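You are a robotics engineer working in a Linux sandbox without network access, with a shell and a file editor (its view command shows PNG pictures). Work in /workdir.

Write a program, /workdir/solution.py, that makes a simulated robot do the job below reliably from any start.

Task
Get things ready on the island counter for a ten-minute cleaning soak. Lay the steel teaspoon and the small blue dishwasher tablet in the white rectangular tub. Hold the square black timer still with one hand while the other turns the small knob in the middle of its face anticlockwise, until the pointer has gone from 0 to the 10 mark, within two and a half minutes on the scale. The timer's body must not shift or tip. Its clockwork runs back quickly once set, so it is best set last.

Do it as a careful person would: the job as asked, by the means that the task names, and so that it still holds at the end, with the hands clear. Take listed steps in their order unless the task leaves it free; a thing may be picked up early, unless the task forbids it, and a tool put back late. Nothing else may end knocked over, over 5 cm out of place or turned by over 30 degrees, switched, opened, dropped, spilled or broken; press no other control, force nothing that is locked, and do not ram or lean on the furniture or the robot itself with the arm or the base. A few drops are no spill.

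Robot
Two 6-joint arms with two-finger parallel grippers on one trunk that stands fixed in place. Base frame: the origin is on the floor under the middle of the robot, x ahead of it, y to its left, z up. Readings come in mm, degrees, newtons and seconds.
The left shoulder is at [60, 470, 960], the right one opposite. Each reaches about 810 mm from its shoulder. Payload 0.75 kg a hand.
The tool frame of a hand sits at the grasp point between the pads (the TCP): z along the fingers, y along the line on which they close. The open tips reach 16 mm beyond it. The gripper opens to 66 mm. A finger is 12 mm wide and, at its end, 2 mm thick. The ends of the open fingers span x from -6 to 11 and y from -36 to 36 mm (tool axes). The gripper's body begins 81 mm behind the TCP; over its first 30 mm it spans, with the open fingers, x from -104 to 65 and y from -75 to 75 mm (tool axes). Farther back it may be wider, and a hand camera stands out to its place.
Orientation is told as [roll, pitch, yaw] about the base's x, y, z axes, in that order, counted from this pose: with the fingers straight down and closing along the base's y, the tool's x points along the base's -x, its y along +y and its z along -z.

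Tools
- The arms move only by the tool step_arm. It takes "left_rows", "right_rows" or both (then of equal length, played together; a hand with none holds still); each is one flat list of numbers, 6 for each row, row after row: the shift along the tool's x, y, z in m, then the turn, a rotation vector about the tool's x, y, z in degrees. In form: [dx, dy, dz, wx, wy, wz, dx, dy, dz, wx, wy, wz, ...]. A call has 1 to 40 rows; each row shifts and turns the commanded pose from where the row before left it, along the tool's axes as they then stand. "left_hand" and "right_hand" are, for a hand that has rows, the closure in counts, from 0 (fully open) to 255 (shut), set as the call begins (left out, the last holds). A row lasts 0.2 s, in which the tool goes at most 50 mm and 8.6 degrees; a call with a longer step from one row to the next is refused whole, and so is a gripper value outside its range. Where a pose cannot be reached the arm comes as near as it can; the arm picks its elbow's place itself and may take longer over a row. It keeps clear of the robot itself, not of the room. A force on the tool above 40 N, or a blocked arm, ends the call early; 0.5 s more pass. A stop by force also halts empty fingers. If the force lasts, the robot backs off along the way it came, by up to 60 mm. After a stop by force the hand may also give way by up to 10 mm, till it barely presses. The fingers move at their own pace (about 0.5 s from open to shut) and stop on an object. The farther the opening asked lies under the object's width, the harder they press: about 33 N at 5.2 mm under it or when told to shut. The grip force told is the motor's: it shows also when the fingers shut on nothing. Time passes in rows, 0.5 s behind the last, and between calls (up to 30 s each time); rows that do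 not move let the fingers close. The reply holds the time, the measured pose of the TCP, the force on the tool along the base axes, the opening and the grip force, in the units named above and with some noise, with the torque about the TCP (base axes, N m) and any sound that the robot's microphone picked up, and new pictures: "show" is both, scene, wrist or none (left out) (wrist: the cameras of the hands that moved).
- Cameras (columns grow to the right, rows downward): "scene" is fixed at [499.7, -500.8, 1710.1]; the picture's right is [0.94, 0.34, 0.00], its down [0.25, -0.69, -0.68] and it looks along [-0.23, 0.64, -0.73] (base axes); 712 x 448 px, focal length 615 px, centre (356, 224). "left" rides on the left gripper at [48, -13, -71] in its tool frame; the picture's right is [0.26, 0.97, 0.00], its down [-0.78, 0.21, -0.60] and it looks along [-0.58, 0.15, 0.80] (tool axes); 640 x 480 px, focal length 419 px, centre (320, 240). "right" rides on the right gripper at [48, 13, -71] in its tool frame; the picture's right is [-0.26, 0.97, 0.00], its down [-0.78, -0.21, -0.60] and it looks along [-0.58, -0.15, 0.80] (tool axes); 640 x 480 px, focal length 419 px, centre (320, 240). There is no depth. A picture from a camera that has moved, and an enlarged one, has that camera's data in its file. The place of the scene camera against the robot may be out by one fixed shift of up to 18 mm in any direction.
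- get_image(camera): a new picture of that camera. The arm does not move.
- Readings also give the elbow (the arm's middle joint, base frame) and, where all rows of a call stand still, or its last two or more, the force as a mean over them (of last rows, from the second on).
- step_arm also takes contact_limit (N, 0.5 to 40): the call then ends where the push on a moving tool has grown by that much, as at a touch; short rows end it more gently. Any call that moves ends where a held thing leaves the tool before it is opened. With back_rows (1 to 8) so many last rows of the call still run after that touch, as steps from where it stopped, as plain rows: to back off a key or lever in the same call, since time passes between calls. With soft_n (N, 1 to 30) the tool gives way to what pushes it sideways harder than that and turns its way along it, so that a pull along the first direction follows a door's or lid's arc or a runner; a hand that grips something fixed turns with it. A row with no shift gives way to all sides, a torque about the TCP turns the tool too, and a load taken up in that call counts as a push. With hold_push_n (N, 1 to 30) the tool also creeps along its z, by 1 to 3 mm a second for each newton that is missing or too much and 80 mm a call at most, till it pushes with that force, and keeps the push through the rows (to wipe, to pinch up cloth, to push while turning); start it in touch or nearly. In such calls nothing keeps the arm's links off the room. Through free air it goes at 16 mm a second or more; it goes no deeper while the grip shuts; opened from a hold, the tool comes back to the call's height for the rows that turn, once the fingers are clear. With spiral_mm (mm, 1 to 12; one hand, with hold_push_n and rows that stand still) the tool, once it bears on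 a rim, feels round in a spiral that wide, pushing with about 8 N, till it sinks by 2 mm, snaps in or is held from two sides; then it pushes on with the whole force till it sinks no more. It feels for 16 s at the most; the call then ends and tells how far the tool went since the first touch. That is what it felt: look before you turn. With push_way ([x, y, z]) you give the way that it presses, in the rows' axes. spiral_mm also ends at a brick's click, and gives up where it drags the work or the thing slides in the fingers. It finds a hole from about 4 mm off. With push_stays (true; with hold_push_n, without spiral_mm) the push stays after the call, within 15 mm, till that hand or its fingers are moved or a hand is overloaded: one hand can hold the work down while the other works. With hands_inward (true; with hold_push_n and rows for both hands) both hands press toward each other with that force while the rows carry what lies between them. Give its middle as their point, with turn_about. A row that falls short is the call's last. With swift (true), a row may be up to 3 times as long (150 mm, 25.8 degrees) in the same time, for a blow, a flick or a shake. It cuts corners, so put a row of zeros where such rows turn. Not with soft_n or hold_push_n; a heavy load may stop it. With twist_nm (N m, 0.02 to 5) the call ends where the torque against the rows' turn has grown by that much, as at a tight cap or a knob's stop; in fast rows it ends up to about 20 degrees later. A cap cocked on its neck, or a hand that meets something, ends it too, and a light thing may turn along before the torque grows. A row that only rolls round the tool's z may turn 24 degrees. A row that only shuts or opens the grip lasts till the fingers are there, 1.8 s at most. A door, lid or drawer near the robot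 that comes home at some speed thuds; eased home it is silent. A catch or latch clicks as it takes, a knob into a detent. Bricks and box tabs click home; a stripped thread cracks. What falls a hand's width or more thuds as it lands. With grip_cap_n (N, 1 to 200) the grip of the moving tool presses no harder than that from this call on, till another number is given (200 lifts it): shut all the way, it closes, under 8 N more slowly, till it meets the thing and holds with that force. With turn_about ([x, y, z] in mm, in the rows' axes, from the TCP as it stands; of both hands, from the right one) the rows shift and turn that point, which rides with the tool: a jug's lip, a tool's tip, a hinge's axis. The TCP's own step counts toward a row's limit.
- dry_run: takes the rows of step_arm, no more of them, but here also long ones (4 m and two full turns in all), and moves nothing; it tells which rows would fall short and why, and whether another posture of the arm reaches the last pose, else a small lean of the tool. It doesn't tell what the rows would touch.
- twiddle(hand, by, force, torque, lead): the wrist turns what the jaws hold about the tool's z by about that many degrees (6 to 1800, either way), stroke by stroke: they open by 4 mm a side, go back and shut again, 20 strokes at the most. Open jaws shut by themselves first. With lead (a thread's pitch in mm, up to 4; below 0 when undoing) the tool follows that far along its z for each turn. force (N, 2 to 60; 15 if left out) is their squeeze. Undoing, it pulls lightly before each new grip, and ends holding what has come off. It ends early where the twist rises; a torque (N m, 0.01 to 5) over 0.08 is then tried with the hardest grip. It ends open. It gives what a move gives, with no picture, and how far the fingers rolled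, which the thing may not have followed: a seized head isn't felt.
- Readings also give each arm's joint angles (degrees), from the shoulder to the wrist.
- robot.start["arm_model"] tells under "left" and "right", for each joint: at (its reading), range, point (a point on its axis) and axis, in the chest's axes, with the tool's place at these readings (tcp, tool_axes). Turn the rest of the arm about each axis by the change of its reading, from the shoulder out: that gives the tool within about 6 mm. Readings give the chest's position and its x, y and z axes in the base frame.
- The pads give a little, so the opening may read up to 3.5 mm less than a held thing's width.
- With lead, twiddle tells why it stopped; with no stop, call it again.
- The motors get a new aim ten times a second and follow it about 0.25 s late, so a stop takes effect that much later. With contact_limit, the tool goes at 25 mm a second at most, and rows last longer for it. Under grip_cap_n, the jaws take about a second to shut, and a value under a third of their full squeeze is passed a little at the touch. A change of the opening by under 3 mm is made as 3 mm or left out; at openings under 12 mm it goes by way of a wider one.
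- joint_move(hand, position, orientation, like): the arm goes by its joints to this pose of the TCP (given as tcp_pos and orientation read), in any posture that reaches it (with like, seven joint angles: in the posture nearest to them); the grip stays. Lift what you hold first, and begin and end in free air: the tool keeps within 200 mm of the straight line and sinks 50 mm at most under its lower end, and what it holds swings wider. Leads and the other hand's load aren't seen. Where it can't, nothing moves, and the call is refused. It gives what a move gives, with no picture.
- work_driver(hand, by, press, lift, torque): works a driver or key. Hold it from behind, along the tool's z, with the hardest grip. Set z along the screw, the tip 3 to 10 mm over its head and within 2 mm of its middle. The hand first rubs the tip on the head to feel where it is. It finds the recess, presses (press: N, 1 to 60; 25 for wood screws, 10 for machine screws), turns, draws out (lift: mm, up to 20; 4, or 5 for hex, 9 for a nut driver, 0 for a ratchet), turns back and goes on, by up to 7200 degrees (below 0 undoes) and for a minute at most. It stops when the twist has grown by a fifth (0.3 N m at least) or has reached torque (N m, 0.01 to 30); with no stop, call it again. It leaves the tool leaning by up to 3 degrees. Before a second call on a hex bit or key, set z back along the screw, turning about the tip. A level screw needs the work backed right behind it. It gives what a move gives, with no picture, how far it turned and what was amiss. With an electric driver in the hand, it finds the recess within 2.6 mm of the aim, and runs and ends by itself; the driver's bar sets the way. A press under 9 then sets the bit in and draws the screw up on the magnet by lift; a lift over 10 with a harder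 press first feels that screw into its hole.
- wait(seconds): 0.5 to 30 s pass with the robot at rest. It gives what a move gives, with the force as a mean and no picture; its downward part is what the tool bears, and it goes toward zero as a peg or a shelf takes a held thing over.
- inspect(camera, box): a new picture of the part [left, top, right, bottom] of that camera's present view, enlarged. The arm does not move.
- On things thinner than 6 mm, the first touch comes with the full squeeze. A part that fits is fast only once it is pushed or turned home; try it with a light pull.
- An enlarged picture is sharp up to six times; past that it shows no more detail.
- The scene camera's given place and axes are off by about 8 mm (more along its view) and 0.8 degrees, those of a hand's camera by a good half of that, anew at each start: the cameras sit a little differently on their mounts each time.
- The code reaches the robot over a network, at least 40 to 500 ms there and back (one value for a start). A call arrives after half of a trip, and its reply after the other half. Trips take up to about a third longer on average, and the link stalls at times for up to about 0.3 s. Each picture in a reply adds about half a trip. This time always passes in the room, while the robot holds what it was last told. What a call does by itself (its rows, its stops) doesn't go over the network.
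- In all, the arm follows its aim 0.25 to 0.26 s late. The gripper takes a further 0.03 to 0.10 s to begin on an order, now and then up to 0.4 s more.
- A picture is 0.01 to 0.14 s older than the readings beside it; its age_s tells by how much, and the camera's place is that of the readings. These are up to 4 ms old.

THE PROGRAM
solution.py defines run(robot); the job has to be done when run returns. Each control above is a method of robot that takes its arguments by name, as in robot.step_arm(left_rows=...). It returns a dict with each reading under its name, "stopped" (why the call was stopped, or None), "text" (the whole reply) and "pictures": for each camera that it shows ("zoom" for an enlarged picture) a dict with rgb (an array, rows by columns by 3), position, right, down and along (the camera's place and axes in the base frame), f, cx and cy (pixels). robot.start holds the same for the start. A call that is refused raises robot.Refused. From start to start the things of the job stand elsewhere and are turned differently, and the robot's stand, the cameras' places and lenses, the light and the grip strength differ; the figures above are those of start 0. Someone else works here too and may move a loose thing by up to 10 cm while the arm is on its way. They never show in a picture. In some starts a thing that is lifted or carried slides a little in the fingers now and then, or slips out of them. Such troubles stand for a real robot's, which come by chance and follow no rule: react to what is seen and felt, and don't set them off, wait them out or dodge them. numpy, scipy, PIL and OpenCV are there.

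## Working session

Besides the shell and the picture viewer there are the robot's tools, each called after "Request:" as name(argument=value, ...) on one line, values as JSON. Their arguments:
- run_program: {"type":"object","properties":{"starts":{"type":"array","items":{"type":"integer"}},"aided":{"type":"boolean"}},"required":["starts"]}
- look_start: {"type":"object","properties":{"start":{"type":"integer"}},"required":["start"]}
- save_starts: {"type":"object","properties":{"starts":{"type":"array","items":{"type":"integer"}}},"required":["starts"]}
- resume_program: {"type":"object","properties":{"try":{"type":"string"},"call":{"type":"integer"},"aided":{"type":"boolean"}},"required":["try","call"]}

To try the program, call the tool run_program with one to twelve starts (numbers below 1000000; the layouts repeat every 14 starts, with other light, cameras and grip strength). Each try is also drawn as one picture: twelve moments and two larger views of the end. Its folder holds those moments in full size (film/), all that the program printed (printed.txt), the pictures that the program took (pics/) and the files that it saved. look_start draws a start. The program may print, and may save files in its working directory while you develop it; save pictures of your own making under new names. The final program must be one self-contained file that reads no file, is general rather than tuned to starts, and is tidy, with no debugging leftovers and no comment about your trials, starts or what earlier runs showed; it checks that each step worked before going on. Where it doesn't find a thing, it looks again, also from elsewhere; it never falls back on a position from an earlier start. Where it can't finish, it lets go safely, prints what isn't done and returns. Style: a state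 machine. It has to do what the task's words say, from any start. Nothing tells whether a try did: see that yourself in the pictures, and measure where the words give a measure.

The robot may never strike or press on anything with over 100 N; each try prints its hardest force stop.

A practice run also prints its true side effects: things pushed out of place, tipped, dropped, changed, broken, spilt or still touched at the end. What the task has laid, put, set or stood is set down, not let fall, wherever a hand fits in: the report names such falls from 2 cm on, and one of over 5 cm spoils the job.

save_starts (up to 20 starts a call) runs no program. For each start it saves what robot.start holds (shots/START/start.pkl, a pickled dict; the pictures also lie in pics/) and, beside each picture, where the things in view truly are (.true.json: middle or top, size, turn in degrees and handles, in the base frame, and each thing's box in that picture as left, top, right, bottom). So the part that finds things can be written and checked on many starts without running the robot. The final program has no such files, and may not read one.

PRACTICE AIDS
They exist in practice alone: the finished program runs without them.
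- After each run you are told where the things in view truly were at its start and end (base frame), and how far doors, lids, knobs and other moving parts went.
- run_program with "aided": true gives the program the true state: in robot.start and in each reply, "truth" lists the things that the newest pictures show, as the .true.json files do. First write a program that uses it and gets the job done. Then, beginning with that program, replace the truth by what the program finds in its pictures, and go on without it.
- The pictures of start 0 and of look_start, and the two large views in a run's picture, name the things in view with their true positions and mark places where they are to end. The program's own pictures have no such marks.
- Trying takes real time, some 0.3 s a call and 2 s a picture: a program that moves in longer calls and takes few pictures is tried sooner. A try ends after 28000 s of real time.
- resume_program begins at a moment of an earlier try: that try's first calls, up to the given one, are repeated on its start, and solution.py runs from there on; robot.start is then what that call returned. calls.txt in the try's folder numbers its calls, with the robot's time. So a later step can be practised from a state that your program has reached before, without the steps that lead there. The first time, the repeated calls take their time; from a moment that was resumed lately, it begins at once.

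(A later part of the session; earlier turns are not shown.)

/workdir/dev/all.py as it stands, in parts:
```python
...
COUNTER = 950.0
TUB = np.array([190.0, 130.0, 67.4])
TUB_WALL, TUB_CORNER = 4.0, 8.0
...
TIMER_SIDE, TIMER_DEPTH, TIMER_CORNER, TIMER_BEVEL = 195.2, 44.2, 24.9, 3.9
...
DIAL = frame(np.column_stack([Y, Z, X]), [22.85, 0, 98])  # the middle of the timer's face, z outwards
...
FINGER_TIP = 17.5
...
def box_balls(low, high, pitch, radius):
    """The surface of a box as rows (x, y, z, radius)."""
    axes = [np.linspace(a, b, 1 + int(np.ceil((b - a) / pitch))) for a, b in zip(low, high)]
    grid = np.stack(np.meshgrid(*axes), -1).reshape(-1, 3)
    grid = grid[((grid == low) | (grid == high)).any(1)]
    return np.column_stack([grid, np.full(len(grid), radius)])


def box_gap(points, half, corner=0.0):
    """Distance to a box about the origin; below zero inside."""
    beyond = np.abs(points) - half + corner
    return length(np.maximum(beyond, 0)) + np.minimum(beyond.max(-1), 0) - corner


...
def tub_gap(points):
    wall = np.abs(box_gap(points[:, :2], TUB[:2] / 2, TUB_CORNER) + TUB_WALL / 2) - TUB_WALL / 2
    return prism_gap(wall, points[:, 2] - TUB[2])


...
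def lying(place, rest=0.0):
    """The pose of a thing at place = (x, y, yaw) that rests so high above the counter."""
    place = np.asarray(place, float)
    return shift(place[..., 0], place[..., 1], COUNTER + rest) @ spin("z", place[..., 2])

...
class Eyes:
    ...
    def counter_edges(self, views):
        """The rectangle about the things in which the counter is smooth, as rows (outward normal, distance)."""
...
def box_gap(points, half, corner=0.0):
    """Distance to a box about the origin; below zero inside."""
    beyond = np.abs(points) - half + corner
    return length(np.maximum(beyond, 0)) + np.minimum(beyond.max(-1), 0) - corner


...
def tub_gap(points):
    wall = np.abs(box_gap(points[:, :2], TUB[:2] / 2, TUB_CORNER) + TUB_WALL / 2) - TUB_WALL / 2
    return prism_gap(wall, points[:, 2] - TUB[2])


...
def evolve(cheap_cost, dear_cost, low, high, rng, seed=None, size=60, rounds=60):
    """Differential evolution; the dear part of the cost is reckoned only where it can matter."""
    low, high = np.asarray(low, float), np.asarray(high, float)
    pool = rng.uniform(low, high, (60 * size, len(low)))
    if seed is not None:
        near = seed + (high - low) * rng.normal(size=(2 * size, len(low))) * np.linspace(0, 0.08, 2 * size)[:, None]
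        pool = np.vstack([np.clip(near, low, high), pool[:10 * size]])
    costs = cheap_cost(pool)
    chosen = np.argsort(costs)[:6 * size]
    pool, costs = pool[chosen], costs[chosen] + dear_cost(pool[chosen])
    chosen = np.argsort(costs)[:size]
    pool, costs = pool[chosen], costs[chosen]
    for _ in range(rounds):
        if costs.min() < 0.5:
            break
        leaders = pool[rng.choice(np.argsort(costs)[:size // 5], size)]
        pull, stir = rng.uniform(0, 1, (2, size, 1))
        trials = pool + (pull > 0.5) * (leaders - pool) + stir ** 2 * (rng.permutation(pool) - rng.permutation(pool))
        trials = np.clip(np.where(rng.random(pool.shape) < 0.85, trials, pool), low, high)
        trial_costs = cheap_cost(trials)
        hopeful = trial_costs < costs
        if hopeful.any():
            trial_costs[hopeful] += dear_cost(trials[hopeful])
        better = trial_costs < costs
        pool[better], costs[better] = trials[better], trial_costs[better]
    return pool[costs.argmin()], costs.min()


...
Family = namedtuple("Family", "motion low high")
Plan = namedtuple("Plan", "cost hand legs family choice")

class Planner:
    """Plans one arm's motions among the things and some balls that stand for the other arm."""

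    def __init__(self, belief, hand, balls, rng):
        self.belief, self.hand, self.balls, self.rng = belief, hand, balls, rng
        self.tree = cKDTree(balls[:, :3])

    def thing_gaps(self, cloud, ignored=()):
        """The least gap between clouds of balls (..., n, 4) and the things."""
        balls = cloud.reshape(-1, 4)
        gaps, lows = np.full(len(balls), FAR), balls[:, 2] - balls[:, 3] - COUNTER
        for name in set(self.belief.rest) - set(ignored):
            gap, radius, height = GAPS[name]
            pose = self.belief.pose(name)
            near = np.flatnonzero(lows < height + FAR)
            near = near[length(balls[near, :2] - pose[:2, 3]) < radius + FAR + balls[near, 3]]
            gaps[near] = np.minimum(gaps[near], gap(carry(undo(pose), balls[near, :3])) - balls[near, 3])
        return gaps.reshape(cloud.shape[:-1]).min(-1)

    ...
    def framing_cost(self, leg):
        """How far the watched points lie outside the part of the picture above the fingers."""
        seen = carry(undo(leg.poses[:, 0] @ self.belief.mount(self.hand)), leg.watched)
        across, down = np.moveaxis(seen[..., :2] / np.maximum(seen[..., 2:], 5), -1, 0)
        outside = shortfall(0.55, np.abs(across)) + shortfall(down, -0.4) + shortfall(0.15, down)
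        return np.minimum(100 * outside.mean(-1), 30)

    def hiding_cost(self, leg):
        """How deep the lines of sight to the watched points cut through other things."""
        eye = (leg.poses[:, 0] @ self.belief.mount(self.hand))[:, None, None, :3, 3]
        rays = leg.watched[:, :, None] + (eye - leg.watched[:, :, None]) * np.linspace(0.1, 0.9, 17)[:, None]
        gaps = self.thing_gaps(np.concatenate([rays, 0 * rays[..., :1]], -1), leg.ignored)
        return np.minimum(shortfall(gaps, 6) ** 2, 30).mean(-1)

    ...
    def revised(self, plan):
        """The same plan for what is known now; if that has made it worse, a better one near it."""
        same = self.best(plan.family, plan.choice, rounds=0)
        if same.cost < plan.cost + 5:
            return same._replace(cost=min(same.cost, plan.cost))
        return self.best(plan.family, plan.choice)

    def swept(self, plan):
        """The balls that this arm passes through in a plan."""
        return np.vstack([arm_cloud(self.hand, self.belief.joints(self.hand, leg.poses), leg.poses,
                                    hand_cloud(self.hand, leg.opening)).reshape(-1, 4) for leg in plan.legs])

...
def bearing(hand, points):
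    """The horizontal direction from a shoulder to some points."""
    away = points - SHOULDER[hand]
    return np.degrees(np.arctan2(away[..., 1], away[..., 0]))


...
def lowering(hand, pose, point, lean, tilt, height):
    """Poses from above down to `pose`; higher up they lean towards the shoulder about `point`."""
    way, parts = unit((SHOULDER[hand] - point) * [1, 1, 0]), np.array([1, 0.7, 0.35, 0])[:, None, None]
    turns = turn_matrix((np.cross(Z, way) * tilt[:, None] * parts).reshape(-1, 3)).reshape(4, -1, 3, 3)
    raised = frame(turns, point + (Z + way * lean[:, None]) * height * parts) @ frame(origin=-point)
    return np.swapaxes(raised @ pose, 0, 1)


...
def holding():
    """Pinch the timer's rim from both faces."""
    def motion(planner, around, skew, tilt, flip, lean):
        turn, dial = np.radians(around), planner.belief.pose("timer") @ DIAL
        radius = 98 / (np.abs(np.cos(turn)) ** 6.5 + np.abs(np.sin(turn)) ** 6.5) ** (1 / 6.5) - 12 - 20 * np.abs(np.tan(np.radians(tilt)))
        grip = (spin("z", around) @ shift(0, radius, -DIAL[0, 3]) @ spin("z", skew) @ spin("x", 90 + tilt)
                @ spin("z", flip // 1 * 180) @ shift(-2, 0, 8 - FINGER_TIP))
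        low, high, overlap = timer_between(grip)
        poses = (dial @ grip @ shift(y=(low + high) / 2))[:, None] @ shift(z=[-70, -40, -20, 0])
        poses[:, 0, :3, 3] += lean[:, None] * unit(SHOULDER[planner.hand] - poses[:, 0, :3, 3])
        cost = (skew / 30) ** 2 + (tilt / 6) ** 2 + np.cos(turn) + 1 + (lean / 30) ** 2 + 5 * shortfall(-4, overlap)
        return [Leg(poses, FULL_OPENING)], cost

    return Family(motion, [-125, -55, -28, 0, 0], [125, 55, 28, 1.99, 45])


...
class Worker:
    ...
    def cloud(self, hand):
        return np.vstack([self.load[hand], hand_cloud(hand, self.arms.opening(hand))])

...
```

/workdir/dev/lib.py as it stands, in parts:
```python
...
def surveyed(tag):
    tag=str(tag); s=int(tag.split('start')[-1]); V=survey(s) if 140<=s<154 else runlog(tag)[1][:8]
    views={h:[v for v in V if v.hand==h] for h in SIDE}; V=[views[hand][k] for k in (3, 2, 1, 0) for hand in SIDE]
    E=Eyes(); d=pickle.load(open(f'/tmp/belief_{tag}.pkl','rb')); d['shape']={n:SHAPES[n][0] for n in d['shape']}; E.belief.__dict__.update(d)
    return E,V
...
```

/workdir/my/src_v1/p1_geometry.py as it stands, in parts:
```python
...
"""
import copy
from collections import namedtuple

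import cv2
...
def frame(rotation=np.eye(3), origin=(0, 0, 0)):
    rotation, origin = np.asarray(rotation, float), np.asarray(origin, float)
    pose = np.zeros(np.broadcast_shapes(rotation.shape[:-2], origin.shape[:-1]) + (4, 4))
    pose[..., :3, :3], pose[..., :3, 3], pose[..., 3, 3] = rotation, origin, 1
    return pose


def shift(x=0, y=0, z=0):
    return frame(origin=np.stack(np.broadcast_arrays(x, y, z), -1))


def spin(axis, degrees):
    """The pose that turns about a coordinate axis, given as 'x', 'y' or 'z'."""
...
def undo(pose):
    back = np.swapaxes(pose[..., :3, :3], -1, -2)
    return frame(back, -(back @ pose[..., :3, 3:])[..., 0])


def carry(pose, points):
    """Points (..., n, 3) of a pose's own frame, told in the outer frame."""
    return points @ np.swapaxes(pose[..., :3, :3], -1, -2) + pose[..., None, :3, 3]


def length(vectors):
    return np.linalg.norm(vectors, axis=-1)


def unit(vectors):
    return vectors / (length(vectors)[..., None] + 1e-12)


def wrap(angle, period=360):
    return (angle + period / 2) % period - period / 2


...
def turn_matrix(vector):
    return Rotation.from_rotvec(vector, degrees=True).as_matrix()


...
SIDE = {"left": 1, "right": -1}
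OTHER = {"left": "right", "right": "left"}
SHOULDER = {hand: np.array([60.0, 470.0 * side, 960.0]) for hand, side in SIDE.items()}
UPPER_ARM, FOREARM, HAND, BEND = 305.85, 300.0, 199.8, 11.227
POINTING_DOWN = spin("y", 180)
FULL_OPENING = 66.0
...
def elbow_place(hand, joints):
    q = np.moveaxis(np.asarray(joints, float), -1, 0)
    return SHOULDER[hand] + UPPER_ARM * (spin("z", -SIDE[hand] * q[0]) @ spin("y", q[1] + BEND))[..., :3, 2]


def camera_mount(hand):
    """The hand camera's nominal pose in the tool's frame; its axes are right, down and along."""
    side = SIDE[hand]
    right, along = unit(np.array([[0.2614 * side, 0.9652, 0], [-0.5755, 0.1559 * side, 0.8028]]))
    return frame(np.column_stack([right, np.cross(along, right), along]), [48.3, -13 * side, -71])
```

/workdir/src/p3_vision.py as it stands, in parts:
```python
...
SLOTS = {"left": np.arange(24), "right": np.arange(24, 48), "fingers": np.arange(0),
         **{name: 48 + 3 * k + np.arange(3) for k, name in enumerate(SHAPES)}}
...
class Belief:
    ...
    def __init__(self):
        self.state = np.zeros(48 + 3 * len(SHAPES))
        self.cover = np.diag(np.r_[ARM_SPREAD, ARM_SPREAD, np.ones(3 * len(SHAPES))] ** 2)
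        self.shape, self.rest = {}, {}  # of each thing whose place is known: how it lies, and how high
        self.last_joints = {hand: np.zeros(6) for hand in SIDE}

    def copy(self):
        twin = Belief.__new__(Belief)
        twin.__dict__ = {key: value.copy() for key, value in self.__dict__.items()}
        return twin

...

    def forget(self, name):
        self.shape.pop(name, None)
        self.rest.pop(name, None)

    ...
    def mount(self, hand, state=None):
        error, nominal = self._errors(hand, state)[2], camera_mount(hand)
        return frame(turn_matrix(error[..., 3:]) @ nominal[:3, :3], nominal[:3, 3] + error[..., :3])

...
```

```bash
cd /workdir && cat > src/p5_plan.py <<'E'


# ------------------------------------------------------------------------------------ planning

JOINT_LOW = np.array([-100, -50, 28, -168, 10, -168])
JOINT_HIGH = np.array([110, 66, 150, 168, 120, 168])
EASY, INFEASIBLE = 15.0, 100.0  # costs below which no better plan is sought, and from which none is carried out
FAR = 40.0  # gaps wider than this are all the same to a plan


@functools.cache
def finger_balls(opening):
    """Both fingers as balls (x, y, z, radius) in the tool's frame; the first ten lie at the tips."""
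    balls = []
    for z in np.linspace(FINGER_TIP, -70, 11):
        back = np.interp(-z, [-FINGER_TIP, 52, 58, 76], [-3, -28, -20, -19])
        front = np.interp(-z, [-FINGER_TIP, 38, 50, 58, 76], [7, 18, 27, 22, 19])
        inner = opening / 2 + np.interp(-z, [-FINGER_TIP, 56], [0, 7])
        outer = opening / 2 + np.interp(-z, [-FINGER_TIP, 35, 50], [2, 25, 28])
        section = (back, inner), (front, inner), (back, outer), ((back + front) / 2, outer), (front, outer)
        balls += [[x, side * y, z, np.interp(-z, [0, 60], [0, 2])] for side in (-1, 1) for x, y in section]
    return np.array(balls)


@functools.cache
def body_balls(hand):
    """The gripper's rail, the camera, the motor block and the wrist."""
    y = -14 * SIDE[hand]
    return np.vstack([box_balls([-15, -70, -96], [12, 70, -78], 18, 7), box_balls([30, y - 8, -92], [61, y + 8, -76], 16, 6),
                      box_balls([-98, -16, -130], [-30, 16, -102], 23, 12), [[0, 0, z, 44] for z in (-135, -165, -200)]])


def hand_balls(hand, opening):
    return np.vstack([finger_balls(round(opening)), body_balls(hand)])


def link_balls(hand, joints, tool):
    """Four balls on the upper arm and seven on the forearm."""
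    elbow, wrist = elbow_place(hand, joints), tool[..., :3, 3] - HAND * tool[..., :3, 2]
    centres = [SHOULDER[hand] + (elbow - SHOULDER[hand]) * part for part in (0.6, 0.75, 0.9, 1)]
    centres = np.stack(centres + [elbow + (wrist - elbow) * part for part in np.arange(1, 8) / 8], -2)
    return np.concatenate([centres, np.full(centres.shape[:-1] + (1,), 45.0)], -1)


def moved_balls(pose, balls):
    centres = carry(pose, balls[:, :3])
    return np.concatenate([centres, np.broadcast_to(balls[:, 3:], centres.shape[:-1] + (1,))], -1)


def arm_balls(hand, joints, tool, in_hand):
    return np.concatenate([moved_balls(tool, in_hand), link_balls(hand, joints, tool)], -2)


def shortfall(value, wanted):
    return np.maximum(wanted - value, 0)


def gap_cost(gap, wanted=10.0, least=4.0):
    return shortfall(gap, wanted) ** 2 / wanted + 30 * shortfall(gap, least)


def posture_cost(joints):
    """The cost of sequences of postures (..., k, 6): stretched, singular, beyond a limit or jumping."""
    beyond = (shortfall(joints, JOINT_LOW) + shortfall(JOINT_HIGH, joints)).sum(-1)
    block = np.maximum(np.cos(np.radians(joints[..., 5] - 180)), 0) ** 0.25  # the motor block faces the forearm
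    beyond += shortfall(JOINT_HIGH[4] - 28 * block, joints[..., 4])
    cost = (shortfall(joints[..., 2], 50) ** 2 / 50 + shortfall(joints[..., 4], 30) ** 2 / 50
            + (shortfall(140, np.abs(joints[..., [3, 5]])) ** 2).sum(-1) / 400 + (joints[..., 3] / 120) ** 2
            + 20 * beyond)
    return cost.max(-1) + 2 * INFEASIBLE * (np.abs(np.diff(joints, axis=-2)) > 70).any((-1, -2))


def evolve(cheap_cost, dear_cost, low, high, rng, seed=None, size=60, rounds=60):
    """Differential evolution; the dear part of the cost is reckoned only where it can matter."""
    low, high = np.asarray(low, float), np.asarray(high, float)
    pool = rng.uniform(low, high, (60 * size, len(low)))
    if seed is not None:
        near = seed + (high - low) * rng.normal(size=(2 * size, len(low))) * np.linspace(0, 0.08, 2 * size)[:, None]
        pool = np.vstack([np.clip(near, low, high), pool[:10 * size]])
    costs = cheap_cost(pool)
    chosen = np.argsort(costs)[:6 * size]
    pool, costs = pool[chosen], costs[chosen] + dear_cost(pool[chosen])
    chosen = np.argsort(costs)[:size]
    pool, costs = pool[chosen], costs[chosen]
    for done in range(rounds):
        if costs.min() < 0.5 + 4 * done / rounds or (done > 20 and costs.min() > 8 * INFEASIBLE):
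            break
        leaders = pool[rng.choice(np.argsort(costs)[:size // 5], size)]
        pull, stir = rng.uniform(0, 1, (2, size, 1))
        trials = pool + (pull > 0.5) * (leaders - pool) + stir ** 2 * (rng.permutation(pool) - rng.permutation(pool))
        trials = np.clip(np.where(rng.random(pool.shape) < 0.85, trials, pool), low, high)
        trial_costs = cheap_cost(trials)
        hopeful = trial_costs < costs
        if hopeful.any():
            trial_costs[hopeful] += dear_cost(trials[hopeful])
        better = trial_costs < costs
        pool[better], costs[better] = trials[better], trial_costs[better]
    return pool[costs.argmin()], costs.min()


# A leg is a short motion near a thing: tool poses, the fingers' opening, the things that the hand need not keep
# clear of meanwhile, the points that its camera should see from the first pose, and the extra berth for the timer.
Leg = namedtuple("Leg", "poses opening ignored watched berth", defaults=((), None, 6.0))
# A family of motions: motion(planner, *choices) gives their legs and what speaks against them.
Family = namedtuple("Family", "motion low high size rounds")
Plan = namedtuple("Plan", "cost hand legs family choice")


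class Planner:
    """Plans one arm's motions among the things and some balls that stand for the other arm."""

    def __init__(self, belief, hand, balls, rng):
        self.belief, self.hand, self.balls, self.rng = belief, hand, balls, rng
        self.tree = cKDTree(balls[:, :3])

    def thing_gaps(self, cloud, ignored=(), berth=6.0):
        """The least gap between clouds of balls (..., n, 4) and the things."""
        balls = cloud.reshape(-1, 4)
        gaps, lows = np.full(len(balls), FAR), balls[:, 2] - balls[:, 3] - COUNTER
        for name, shape in self.belief.shape.items():
            if name not in ignored:
                pose = self.belief.pose(name)
                near = np.flatnonzero(lows < shape.balls[:, 2].max() + FAR)
                near = near[length(balls[near, :2] - pose[:2, 3]) < length(shape.balls[:, :2]).max() + FAR + balls[near, 3]]
                gap = shape.gap(carry(undo(pose), balls[near, :3])) - balls[near, 3] - berth * (name == "timer")
                gaps[near] = np.minimum(gaps[near], gap)
        return gaps.reshape(cloud.shape[:-1]).min(-1)

    def gaps(self, joints, tool, in_hand, ignored=(), berth=6.0):
        """The arm's least gaps: to the things, the counter and the trunk, and to the other arm."""
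        balls = arm_balls(self.hand, joints, tool, in_hand)
        heights = balls[..., 2] - balls[..., 3] - COUNTER
        heights[..., :len(in_hand)] += np.interp(in_hand[:, 2], [-30, 5], [0, 12])  # the tips may touch down
        room = np.minimum(heights, balls[..., 0] - balls[..., 3] + 100).min(-1)
        some = np.concatenate([balls[..., :-14:3, :], balls[..., -14:, :]], -2)  # all the large ones
        distance, nearest = self.tree.query(some[..., :3], distance_upper_bound=FAR + 90)
        apart = (distance - some[..., 3] - np.r_[self.balls[:, 3], 0][nearest]).min(-1)
        return np.minimum(room, self.thing_gaps(balls, ignored, berth)), np.minimum(apart, FAR)

    def framing_cost(self, leg):
        """How far the watched points lie outside the part of the picture above the fingers."""
        seen = carry(undo(leg.poses[:, 0] @ self.belief.mount(self.hand)), leg.watched)
        across, down = np.moveaxis(seen[..., :2] / np.maximum(seen[..., 2:], 5), -1, 0)
        outside = shortfall(0.55, np.abs(across)) + shortfall(down, -0.4) + shortfall(0.15, down)
        return np.minimum(100 * outside.mean(-1), 30)

    def hiding_cost(self, leg):
        """How deep the lines of sight to the watched points cut through other things."""
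        eye = (leg.poses[:, 0] @ self.belief.mount(self.hand))[:, None, None, :3, 3]
        rays = leg.watched[:, :, None] + (eye - leg.watched[:, :, None]) * np.linspace(0.1, 0.9, 17)[:, None]
        gaps = self.thing_gaps(np.concatenate([rays, 0 * rays[..., :1]], -1), leg.ignored, 0)
        return np.minimum(shortfall(gaps, 6) ** 2, 30).mean(-1)

    def cheap_cost(self, family, choices):
        legs, cost = family.motion(self, *choices.T)
        postures = [self.belief.joints(self.hand, leg.poses) for leg in legs]
        for leg, joints in zip(legs, postures):
            cost = cost + posture_cost(joints) + (0 if leg.watched is None else self.framing_cost(leg))
        return cost + (length(postures[-1][:, 0] - postures[0][:, 0]) / 70) ** 2

    def dear_cost(self, family, choices):
        cost = 0
        for leg in family.motion(self, *choices.T)[0]:
            room, apart = self.gaps(self.belief.joints(self.hand, leg.poses), leg.poses,
                                    hand_balls(self.hand, leg.opening), leg.ignored, leg.berth)
            cost = cost + gap_cost(room.min(-1)) + gap_cost(apart.min(-1), 35, 18) / 3
            cost = cost + (0 if leg.watched is None else self.hiding_cost(leg))
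        return cost

    def plan(self, family, choice):
        cost = self.cheap_cost(family, choice[None]) + self.dear_cost(family, choice[None])
        legs = [leg._replace(poses=leg.poses[0]) for leg in family.motion(self, *choice[:, None])[0]]
        return Plan(cost[0], self.hand, legs, family, choice)

    def best(self, family, seed=None, searches=3):
        """The best motion of a family; the search is repeated while it comes out neither easy nor hopeless."""
        costs = functools.partial(self.cheap_cost, family), functools.partial(self.dear_cost, family)
        found = []
        while not found or (len(found) < searches and EASY < min(cost for _, cost in found) < 3 * INFEASIBLE):
            found.append(evolve(*costs, family.low, family.high, self.rng, seed, family.size, family.rounds))
        return self.plan(family, min(found, key=lambda entry: entry[1])[0])

    def revised(self, plan):
        """The same plan for what is known now; if that has made it worse, a better one near it."""
        same = self.plan(plan.family, plan.choice)
        if same.cost < plan.cost + 5:
            return same._replace(cost=min(same.cost, plan.cost))
        return self.best(plan.family, plan.choice, 1)

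    def swept(self, plan):
        """The balls that this arm passes through in a plan."""
        return np.vstack([arm_balls(self.hand, self.belief.joints(self.hand, leg.poses), leg.poses,
                                    hand_balls(self.hand, leg.opening)).reshape(-1, 4) for leg in plan.legs])

    def route(self, start, goal, in_hand, loaded=False):
        """A way through free air as a list of postures, or None. With a load it stays low over the counter."""
        parts = np.linspace(0, 1, 11)[1:, None]
        ends = np.array([start, goal])
        end_tools = self.belief.tool(self.hand, ends)
        end_gaps = np.minimum(*self.gaps(ends, end_tools, in_hand))

        def ways(choices):
            vias = start + (goal - start) * np.array([[1 / 3], [2 / 3]]) + choices.reshape(-1, 2, 6)
            corners = np.concatenate([np.broadcast_to(start, vias[:, :1].shape), vias,
                                      np.broadcast_to(goal, vias[:, :1].shape)], 1)
            return (corners[:, :-1, None] + np.diff(corners, axis=1)[:, :, None] * parts).reshape(len(vias), -1, 6)

        def cheap_cost(choices):
            joints = ways(choices)
            places = self.belief.tool(self.hand, joints)[..., :3, 3]
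            beyond = (shortfall(joints, np.minimum(JOINT_LOW, ends.min(0)))
                      + shortfall(np.maximum(JOINT_HIGH, ends.max(0)), joints)).sum(-1).max(-1)
            detour = length(np.diff(places, axis=1)).sum(1) - length(places[:, -1] - places[:, 0])
            cost = 20 * beyond + (choices ** 2).sum(1) / 1500 + detour / 100
            if loaded:
                inside = min(self.belief.inside_counter(end_tools[:, :3, 3]).min(), 50)
                cost += (shortfall(end_tools[:, 2, 3].max(), places[..., 2]) / 15
                         + shortfall(self.belief.inside_counter(places), inside) / 4).mean(1)
            return cost

        def dear_cost(choices):
            joints = ways(choices)
            tools = self.belief.tool(self.hand, joints)
            gaps = np.minimum(*self.gaps(joints, tools, in_hand))
            gone = length(tools[..., None, :3, 3] - end_tools[:, :3, 3]) + length(joints[..., None, :] - ends)
            wanted = np.minimum((end_gaps + 0.25 * gone).min(-1), 30)
            return (shortfall(gaps, wanted) ** 2 / 10
                    + 20 * shortfall(gaps, np.minimum(0.6 * wanted, wanted) - 1)).max(-1)

        choice = np.zeros(12)
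        cost = dear_cost(choice[None])[0] + loaded * cheap_cost(choice[None])[0]
        for room in ((25, 20, 25, 30, 30, 20), (50, 40, 50, 60, 50, 40), (60, 50, 60, 90, 60, 60)):
            if cost > (25 if choice.any() else 2):
                reach = np.tile(room, 2)
                choice, cost = evolve(cheap_cost, dear_cost, -reach, reach, self.rng, choice, size=30, rounds=30)
        return ways(choice[None])[0] if cost < INFEASIBLE else None


# ------------------------------------------------------------------------- families of motions

def bearing(hand, points):
    """The horizontal direction from a shoulder to some points."""
    away = points - SHOULDER[hand]
    return np.degrees(np.arctan2(away[..., 1], away[..., 0]))


def lowering(hand, pose, point, lean, tilt, height):
    """Poses from above down to `pose`; higher up they lean towards the shoulder about `point`."""
    way, parts = unit((SHOULDER[hand] - point) * [1, 1, 0]), np.array([1, 0.7, 0.35, 0])[:, None, None]
    turns = turn_matrix((np.cross(Z, way) * tilt[:, None] * parts).reshape(-1, 3)).reshape(4, -1, 3, 3)
    raised = frame(turns, point + (Z + way * lean[:, None]) * height * parts) @ frame(origin=-point)
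    return np.swapaxes(raised @ pose, 0, 1)


def in_tub(planner, a, b):
    """A site to set things down at gives, for two choices from -1 to 1, a point and what speaks against it."""
    return carry(planner.belief.pose("tub"), np.column_stack([70 * a, 42 * b, TUB_WALL + 0 * a])), 0


def on_counter(taker):
    """A free site on the counter, well within the reach of the hand that is to take the thing from there."""
    def site(planner, a, b):
        points = np.column_stack([500 + 220 * a, 300 * b, COUNTER + 0 * a])
        column = np.concatenate([points + 30 * Z, np.full((len(a), 1), 30)], 1)[:, None]
        return points, (gap_cost(planner.belief.inside_counter(points), 60, 40)
                        + gap_cost(planner.thing_gaps(column, ("spoon", "tablet")), FAR - 1, 0)
                        + (shortfall(560, length(points - SHOULDER[taker])) / 40) ** 2)

    return site


def transferring(name, shape, site, with_pick=True, grasp=None):
    """Pick a small thing up and set it down at a site; `grasp` holds the first four choices if they are settled."""
    most_roll, quarter_turn, wide, narrow = (12, 180, 30, 16) if name == "spoon" else (5, 90, 52, 43)

    def motion(planner, along, quarter, pitch, roll, pick_lean, pick_tilt, a, b, heading, tip_x, tip_y, fall, lean, tilt):
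        x, height = (np.interp(along, np.linspace(-1, 1, len(shape.spine)), values) for values in shape.spine.T)
        hand, point, yaw = planner.hand, shift(x, 0, height), 90 * quarter // quarter_turn * quarter_turn
        depth = (height - 1 - 5 * np.abs(np.sin(np.radians(pitch)))) / np.cos(np.radians(pitch))
        tool = (point @ spin("z", yaw) @ spin("x", roll) @ spin("y", pitch) @ POINTING_DOWN
                @ shift(-2, 0, np.minimum(depth, 14) - FINGER_TIP))
        floor, cost = site(planner, a, b)
        laid = point @ spin("z", bearing(hand, floor) + heading) @ spin("x", tip_x) @ spin("y", tip_y)
        laid = laid @ spin("z", -yaw) @ undo(point)
        lowest = np.minimum((carry(laid, shape.balls[:, :3])[..., 2] - shape.balls[:, 3]).min(-1),
                            carry(laid @ tool, finger_balls(narrow)[:10, :3])[..., 2].min(-1))
        laid = frame(origin=floor + Z * (fall - lowest)[:, None]) @ laid
        put = lowering(hand, laid, (laid @ point)[:, :3, 3], lean, tilt, 88)
        legs = [Leg(put @ tool[:, None], narrow, [name])]
        cost = (cost + gap_cost(planner.thing_gaps(moved_balls(put, shape.balls), [name]).min(-1), 17, 9)
                + (pitch / 35) ** 2 + (roll / most_roll) ** 2 + along ** 2 + ((fall - lowest) / 5) ** 2
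                + (tip_x ** 2 + tip_y ** 2) / 15 ** 2 + (pick_tilt ** 2 + tilt ** 2) / 30 ** 2
                + (pick_lean ** 2 + lean ** 2) / 2 + 1.5 * (yaw % 180 > 0))
        if with_pick:
            start = planner.belief.pose(name)
            pinched = (start @ point)[:, :3, 3]
            pick = lowering(hand, start, pinched, pick_lean, pick_tilt, 70)
            legs.insert(0, Leg(pick @ tool[:, None], wide, [name], pinched[:, None]))
            cost = cost + gap_cost(planner.thing_gaps(moved_balls(pick[:, :3], shape.balls), [name]).min(-1), 6, 0)
        return legs, cost

    low = np.array([-1, 0, -55, -most_roll, -0.8, -15, -1, -1, -200, -25, -25, 0, 0, 0], float)
    high = np.array([1, 3.99, 55, most_roll, 1.2, 25, 1, 1, 200, 25, 25, 15, 1, 25], float)
    if grasp is not None:
        low[:4] = high[:4] = grasp
    return Family(motion, low, high, 100, 120)


def sliding(goal, most=np.inf):
    """Pinch the tub's wall and slide the tub to about a place; (centre, radius) in `most` bound where it may end."""
    def motion(planner, wall, along, flip, pitch, roll, lean, back, dx, dy, yaw):
        belief, long = planner.belief, wall // 1 % 2
        start, end = belief.place("tub"), goal + np.column_stack([dx, dy, yaw])
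        end[:, 2] += start[2] - goal[2] + wrap(goal[2] - start[2], 180)
        places = start + (end - start)[:, None] * np.array([0, 0.35, 0.7, 1])[:, None]
        tubs = lying(places)
        point = spin("z", wall // 1 * 90 - 90) @ shift(along * (47 + 30 * long), 63 + 30 * (1 - long), TUB[2] - 13)
        tool = point @ spin("z", flip // 1 * 180) @ spin("x", roll) @ spin("y", pitch) @ POINTING_DOWN @ shift(-2, 0, -8)
        pinched = (tubs @ point[:, None])[..., :3, 3]
        down, up = (lowering(planner.hand, tubs[:, k] @ tool, pinched[:, k], way, 0 * way, 55) for k, way in ((0, lean), (3, back)))
        moving = ["tub", *(name for name, rest in belief.rest.items() if rest)]
        gaps = planner.thing_gaps(moved_balls(tubs, belief.shape["tub"].balls), moving)
        rise = undo(tubs[:, 3, None]) @ up
        cost = ((dx ** 2 + dy ** 2) / 12 ** 2 + (yaw / 8) ** 2 + (pitch / 35) ** 2 + (roll / 4) ** 2 + along ** 2
                + (lean ** 2 + back ** 2) / 2 + gap_cost((gaps + shortfall(gaps[:, :1], 12) * [1, 1, 0.7, 0.3]).min(-1))
                + gap_cost(belief.inside_counter(end) + shortfall(belief.inside_counter(start), 55), 55, 48)
                + gap_cost(tub_gap(carry(rise, finger_balls(30)[:60, :3]).reshape(-1, 3)).reshape(len(end), -1).min(-1), 8))
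        return [Leg(down, 30, (), None), Leg(tubs[:, 1:] @ tool[:, None], 30, moving), Leg(up, 30, moving)], cost

    return Family(motion, [0, -1, 0, -55, -8, 0, 0, -45, -45, -20], [3.99, 1, 1.99, 55, 8, 1, 1, 45, 45, 20], 60, 50)


def timer_between(poses):
    """The stretch of the tool's y that the timer fills between the pads, and how far the pads are off its faces."""
    pads = carry(poses, np.array([[x, 0, z] for x in (-3, 7) for z in np.linspace(FINGER_TIP, -15, 14)]))
    way, bevel = poses[:, None, :3, 1], TIMER_BEVEL
    ends = [(face - pads[..., 2]) / way[..., 2] for face in (-bevel, bevel - TIMER_DEPTH)]
    first, last = (box_gap((pads + way * end[..., None])[..., :2], 98 - bevel, TIMER_CORNER - bevel) for end in ends)
    crossing = ends[0] + (ends[1] - ends[0]) * first / (first - last + 1e-9)
    ends = np.array([np.where(first < 0, ends[0], crossing), np.where(last < 0, ends[1], crossing)])
    inside = (first < 0) | (last < 0)
    return (np.where(inside, ends, 99).min((0, 2)) - bevel, np.where(inside, ends, -99).max((0, 2)) + bevel,
            np.maximum(first.min(1), last.min(1)))


def holding():
    """Pinch the timer's rim from both faces."""
    def motion(planner, around, skew, tilt, flip, lean):
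        turn, dial = np.radians(around), planner.belief.pose("timer") @ DIAL
        radius = 98 / (np.abs(np.cos(turn)) ** 6.5 + np.abs(np.sin(turn)) ** 6.5) ** (1 / 6.5)
        grip = (spin("z", around) @ shift(0, radius - 12 - 20 * np.abs(np.tan(np.radians(tilt))), -DIAL[0, 3])
                @ spin("z", skew) @ spin("x", 90 + tilt) @ spin("z", flip // 1 * 180) @ shift(-2, 0, 8 - FINGER_TIP))
        low, high, off = timer_between(grip)
        poses = (dial @ grip @ shift(y=(low + high) / 2))[:, None] @ shift(z=[-70, -40, -20, 0])
        poses[:, 0, :3, 3] += lean[:, None] * unit(SHOULDER[planner.hand] - poses[:, 0, :3, 3])
        cost = (skew / 30) ** 2 + (tilt / 6) ** 2 + np.cos(turn) + 1 + (lean / 30) ** 2 + 5 * shortfall(-4, off)
        return [Leg(poses, FULL_OPENING, berth=0)], cost

    return Family(motion, [-125, -55, -28, 0, 0], [125, 55, 28, 1.99, 45], 60, 30)


def turning(stroke):
    """Pinch the knob across its axis and swing the hand about that axis; the first three poses lead to the knob."""
    def motion(planner, around, slant):
        grip = spin("z", around) @ shift(z=14.5) @ spin("y", slant) @ POINTING_DOWN @ shift(-2, 0, 8 - FINGER_TIP)
        back = unit(Z - 1.5 * grip[:, :3, 2])
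        far, near = (frame(origin=back * distance) @ grip for distance in (60, 25))
        steps = [(0, far), (0, near), *((part, grip) for part in np.linspace(0, 1, 5)), (1, near), (1, far), (0.5, near)]
        poses = np.stack([spin("z", stroke * part) @ pose for part, pose in steps], 1)
        sight = unit((far @ camera_mount(planner.hand))[:, :3, 3])[:, 2]
        cost = (slant / 40) ** 2 + 20 * shortfall(sight, 0.45)
        return [Leg(planner.belief.pose("timer") @ DIAL @ poses, 46, berth=0)], cost

    return Family(motion, [-200, -78], [200, 78], 60, 25)


def viewing(points, distance, height, tried=()):
    """Look at some points from about this distance, no lower than this, and from elsewhere than the places tried."""
    def motion(planner, azimuth, slope, away, roll, pan, tilt):
        middle = points.mean(0)
        camera = (frame(origin=middle) @ spin("z", bearing(planner.hand, middle) + azimuth) @ spin("y", 180 - slope)
                  @ shift(z=-away * distance) @ spin("z", roll - azimuth - 90) @ spin("y", pan) @ spin("x", tilt))
        tool = camera @ undo(planner.belief.mount(planner.hand))
        cost = (slope / 35) ** 2 + ((away - 1) / 0.25) ** 2 + ((pan ** 2 + tilt ** 2) / 20 ** 2)
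        cost = cost + shortfall(tool[:, 2, 3], COUNTER + height) / 2
        for place in tried:
            cost = cost + shortfall(length(camera[:, :3, 3] - place), 0.6 * distance) / 5
        return [Leg(tool[:, None], FULL_OPENING, (), np.broadcast_to(points, (len(tool),) + points.shape))], cost

    return Family(motion, [-180, 0, 0.7, -200, -25, -20], [180, 60, 1.8, 200, 25, 15], 40, 25)
E
python - <<'E'
s=open('src/p1_geometry.py').read()
s=s.replace("import copy\n","import copy\nimport functools\n")
open('src/p1_geometry.py','w').write(s)
s=open('src/p3_vision.py').read()
s=s.replace('''        self.last_joints = {hand: np.zeros(6) for hand in SIDE}
''','''        self.last_joints = {hand: np.zeros(6) for hand in SIDE}
        self.counter = np.zeros((4, 3))  # its edges: outward normal and distance
''').replace('''    def forget(self, name):''','''    def inside_counter(self, points):
        return (self.counter[:, 2] - points[..., :2] @ self.counter[:, :2].T).min(-1)

    def forget(self, name):''')
open('src/p3_vision.py','w').write(s)
E
cd dev; cat > t4.py <<'E'
from lib import *
from multiprocessing import Pool
PARK=np.array([10,-5,45,0,100,0.])
def belief(i):
    E,V=surveyed(140+i); E.belief.counter=E.counter_edges(V); return E.belief
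def planner(b,h,balls=None,seed=0):
    o=OTHER[h]
    if balls is None: balls=arm_balls(o,PARK,b.tool(o,PARK),hand_balls(o,66))
    return Planner(b,h,balls,np.random.default_rng(seed))
def desc(P,p):
    o=f'{p.hand[0]} {p.cost:.1f} {p.choice}'
    for leg in p.legs:
        q=P.belief.joints(p.hand,leg.poses); room,apart=P.gaps(q,leg.poses,hand_balls(p.hand,leg.opening),leg.ignored,leg.berth)
        o+=f' |el {q[:,2].min():.0f} gap {room.min():.1f}'
    return o
def timer(i):
    b=belief(i); b.forget('spoon'); b.forget('tablet'); out=[]; t=time.time()
    for h in SIDE:
        for sweep in (72,42,32):
            P=planner(b,h); k=P.best(turning(sweep),searches=1)
            if k.cost<300: Q=planner(b,OTHER[h],P.swept(k)); g=Q.best(holding()); out.append(f'  {sweep} turn {desc(P,k)}   hold {desc(Q,g)}')
            if k.cost<10: break
    return f'{i} {time.time()-t:.1f}s\n'+'\n'.join(out)
def small(i):
    b=belief(i); out=[]; t=time.time()
    for n in ('spoon','tablet'):
        P=planner(b,'left'); p=P.best(transferring(n,b.shape[n],in_tub)); out.append(f'  {n} {desc(P,p)}')
        if p.cost>EASY:
            p=P.best(transferring(n,b.shape[n],in_tub,False)); out.append(f'    put only {desc(P,p)}')
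            P=planner(b,'right'); p=P.best(transferring(n,b.shape[n],on_counter('left'))); out.append(f'    relay {desc(P,p)}')
        b.forget(n)
    return f'{i} {time.time()-t:.1f}s\n'+'\n'.join(out)
def slide(i):
    b=belief(i); out=[]; t=time.time(); home=b.place('tub')
    for a in range(0,360,30):
        goal=home+80*spin('z',a)[:3,0]
        if length(goal[:2]-SHOULDER['left'][:2])>700: continue
        P=planner(b,'left'); p=P.best(sliding(goal),searches=1); out.append(f'  {a} {desc(P,p)}')
        if p.cost<50:
            c=b.copy(); c.state[SLOTS['tub']]=goal+p.choice[-3:]; P=planner(c,'left')
            for n in ('spoon','tablet'): out[-1]+=f' {n} {P.best(transferring(n,b.shape[n],in_tub),searches=1).cost:.0f}'
    return f'{i} {time.time()-t:.1f}s\n'+'\n'.join(out)
if __name__=='__main__':
  with Pool(2) as p:
    for o in p.imap(globals()[sys.argv[1]],[int(a) for a in sys.argv[2:]] or range(14)): print(o)
E
export OMP_NUM_THREADS=1 OPENBLAS_NUM_THREADS=1; PARTS='p[1-5]*' python t4.py small
```

```text
0 2.0s
  spoon l 1.1 [  -0.2    2.1   12.5   -1.2    0.5   -7.5   -0.     0.1 -116.9    2.2   -1.2    0.6    0.1   15.6] |el 77 gap 12.6 |el 53 gap 13.7
  tablet l 1.4 [   0.4    2.5   11.4    0.6    0.2    0.5    0.2   -0.2 -137.8    7.3   -1.1    1.2    0.3    7.1] |el 59 gap 12.7 |el 54 gap 8.8
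1 46.3s
  spoon l 133.3 [  -0.7    2.9   43.4   -1.     0.1   -7.7    0.7    0.9 -143.4    1.5    8.5    6.3    0.     0. ] |el 67 gap 10.4 |el 42 gap 0.5
    put only l 61.1 [ -1.    4.    9.4 -11.3   0.    3.6   0.4  -0.6 121.9 -23.9  19.5  14.8   0.1   8.1] |el 28 gap 4.0
    relay r 3.6 [ -0.9   2.6  42.9  -5.2  -0.3   2.9  -0.5   0.4 140.8  -8.4  -0.7   0.2   0.    9. ] |el 53 gap 9.6 |el 48 gap 11.4
  tablet l 119.2 [  0.    2.7 -42.1  -2.9   1.  -14.9   0.3   0.3   6.1  13.9  -4.3   5.2   0.3  13.9] |el 92 gap 11.6 |el 43 gap 0.6
    put only l 131.4 [  0.2   0.  -27.8  -0.9  -0.    9.6   0.1   0.2  -9.8   5.7 -21.2   5.7   0.   14.6] |el 43 gap 0.3
    relay r 647.7 [  1.    2.7 -50.3   5.    0.5   8.8  -0.5   0.3 -46.4  -0.4  -2.2   0.    0.2   4.8] |el 0 gap 4.0 |el 49 gap 9.9
2 2.1s
  spoon l 1.4 [ -0.1   2.8  20.4  -0.7  -0.3  -5.4   0.   -0.2 145.9  -2.9   0.4   0.1   0.3   7.9] |el 74 gap 12.8 |el 47 gap 9.4
  tablet l 1.5 [   0.     2.9   25.4    0.5   -0.2    6.     0.2   -0.3 -143.7    2.    -1.8    0.3    0.    15.6] |el 73 gap 12.8 |el 48 gap 12.9
3 43.5s
  spoon l 34.1 [ -0.2   2.5  42.8   5.5  -0.3  -6.   -0.   -0.1 199.8  -1.5   6.5  12.6   0.1   9.7] |el 51 gap 10.6 |el 29 gap 4.0
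    put only l 30.0 [ -0.9   0.6 -33.1  -7.9   0.1  -1.4  -0.1  -0.1  31.   -8.7  -9.4   9.9   0.   10. ] |el 31 gap 4.0
    relay r 1.4 [  0.1   3.3  27.1  -6.    0.5   5.8  -0.4   0.1 148.6   1.4  -1.2   0.8   0.3   5.6] |el 54 gap 11.3 |el 59 gap 14.0
  tablet l 173.1 [  1.    2.2 -54.7   5.    1.2 -15.   -0.6   0.5 -11.5  -1.3   7.7   1.6   0.    3.2] |el 60 gap 2.9 |el 47 gap 0.0
    put only l 132.5 [ -0.    0.2 -20.6  -0.3  -0.    3.1  -0.7   0.2   3.   24.7 -19.    4.1   0.   10.3] |el 39 gap 0.4
    relay r 2.0 [ -0.    1.2  17.2  -0.2  -0.1  -0.4  -0.5   0.1 142.8  -0.8   1.9   0.    0.3   5.7] |el 62 gap 10.6 |el 49 gap 13.2
4 3.7s
  spoon l 2.0 [  -0.2    3.3   29.2   -1.3   -0.7   -3.8    0.1   -0.3 -152.5    1.1   -0.     0.2    0.    11.1] |el 85 gap 12.6 |el 48 gap 9.6
  tablet l 2.6 [ -0.1   2.2 -23.6  -0.3   0.5 -11.4   0.4   0.    9.1  -0.4  -0.8   3.6   0.5  13.6] |el 100 gap 12.9 |el 50 gap 8.3
5 45.0s
  spoon l 197.2 [  1.    1.3 -21.5 -12.   -0.2  13.    0.7   0.9   5.   10.3 -20.4  11.3   0.8   0.2] |el 25 gap 9.6 |el 28 gap 4.0
    put only l 119.2 [ -0.4   1.3 -53.9  -2.8   0.9   9.3   0.2   0.8   8.2   3.   -2.5  14.5   0.    2. ] |el 57 gap 1.0
    relay r 8.1 [  -1.     3.5   43.5   -1.2   -0.1    6.2   -0.     0.4 -200.   -14.2   -0.4    0.     0.4    7. ] |el 76 gap 10.0 |el 44 gap 9.1
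  tablet l 601.1 [ -1.    0.9 -51.1  -5.    1.2 -15.   -0.5   0.5  12.8  11.1 -12.8   4.5   0.    3. ] |el 7 gap 4.0 |el 52 gap 0.8
    put only l 93.8 [  0.5   2.1 -28.1  -3.4  -0.  -10.4  -0.1   0.3  10.7   3.1 -22.8   9.2   0.1  12.7] |el 43 gap 1.6
    relay r 8.7 [  -0.     2.6   39.4   -0.2    0.    -1.    -0.1    0.3 -200.    -0.     4.7    0.     0.2    4.9] |el 54 gap 10.0 |el 49 gap 10.0
6 22.5s
  spoon l 18.1 [ -1.    1.7 -24.8   1.8   0.5  -3.9   0.4  -0.5 -59.8  21.7   1.5   8.8   0.   10.1] |el 52 gap 12.5 |el 38 gap 4.2
    put only l 9.8 [ -0.3   2.7  37.6   6.5   0.2  -3.6   0.2  -0.3 148.8 -10.    0.4   4.6   0.    9.7] |el 40 gap 4.3
    relay r 1.3 [ -0.1   2.2  15.8  -4.3   0.    4.1  -0.5   0.  132.6  -1.6  -1.8   1.    0.6   3.1] |el 58 gap 11.7 |el 50 gap 14.6
  tablet l 12.5 [  0.1   2.6 -51.8  -2.    1.  -12.5   0.3  -0.   32.8  -7.5  17.8   0.3   0.2   4.7] |el 44 gap 10.6 |el 42 gap 4.1
7 8.5s
  spoon l 7.9 [ -0.4   1.1 -27.9 -12.    1.2 -14.1   0.1  -0.2  19.3  -2.2   5.4   0.    0.2   4.7] |el 39 gap 9.6 |el 46 gap 7.8
  tablet l 14.3 [ -0.8   3.3 -46.6   5.    0.6 -14.9  -0.4  -0.   39.   -3.6  19.5   0.    0.5   4.6] |el 77 gap 4.0 |el 51 gap 8.6
8 7.5s
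  spoon l 8.7 [ -1.    0.6 -25.7  -5.3   0.2  -6.8  -0.1  -0.1  28.4  -6.4  -6.1   0.2   0.    9.3] |el 67 gap 11.5 |el 41 gap 5.8
  tablet l 11.8 [  -0.1    2.2   29.1    1.2   -0.4   -6.4   -0.2   -0.3 -156.6    1.1   10.1    6.1    0.3    4.7] |el 60 gap 12.4 |el 38 gap 4.7
9 4.8s
  spoon l 1.8 [ -0.5   3.2  17.2  -4.2  -0.1  10.    0.2  -0.3 123.   -7.9  -1.5   0.2   0.   10. ] |el 83 gap 11.8 |el 49 gap 8.7
  tablet l 5.0 [   0.     2.3   42.6    5.     0.3    0.8   -0.4   -0.6 -148.7   -0.1   -8.     0.     0.2    1.2] |el 43 gap 10.6 |el 50 gap 9.5
10 28.3s
  spoon l 19.3 [  0.9   3.8 -24.1 -12.    0.  -12.2  -0.4  -0.   58.2 -11.   -2.9   9.6   0.   11.2] |el 80 gap 9.6 |el 36 gap 4.0
    put only l 14.4 [ -0.9   1.8 -29.4 -11.3   0.1   4.5  -0.1  -0.4  46.4  -3.9  -5.4   4.9   0.   14.2] |el 38 gap 4.0
    relay r 1.4 [   0.1    3.7   22.3    6.6    0.5    7.7   -0.5    0.1 -141.4    3.1   -0.1    0.     0.5    6.5] |el 48 gap 11.1 |el 56 gap 13.1
  tablet l 12.8 [ -0.1   3.2 -46.2  -1.    0.8  -7.2  -0.4   0.  -26.4   7.1  13.7   2.5   0.3   5. ] |el 47 gap 12.5 |el 42 gap 4.0
11 8.5s
  spoon l 5.0 [ -1.    0.3 -29.4  -0.9   0.1 -12.6  -0.1   0.1  17.2  -0.9   0.3   3.1   0.   10.4] |el 88 gap 12.7 |el 48 gap 6.8
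  tablet l 3.9 [ -0.    3.2 -22.8  -1.2   0.1  -2.7  -0.5  -0.2  26.4  -7.2  -3.7   0.    0.3   3.5] |el 58 gap 12.4 |el 45 gap 8.1
12 3.3s
  spoon l 2.6 [  -0.5    3.7   17.8    5.1    0.1    7.4   -0.1    0.2 -138.8    3.4    0.3    0.1    0.    11.1] |el 50 gap 11.5 |el 47 gap 9.0
  tablet l 2.1 [  -0.     2.8   33.4    3.1    0.7   -1.4   -0.1    0.  -154.4   -2.6   -3.7    0.     0.1    7.6] |el 49 gap 11.5 |el 55 gap 9.1
13 5.7s
  spoon l 13.2 [ -0.3   3.   33.3  11.5   0.3  25.    0.2  -0.3 129.7 -13.8  -3.1   0.    0.1  18.8] |el 47 gap 9.7 |el 46 gap 7.9
  tablet l 1.8 [   0.2    2.2   28.5    0.2    0.4    2.4    0.4   -0.5 -154.2   -2.1    0.6    0.8    0.2    8.2] |el 49 gap 12.9 |el 50 gap 9.9
```

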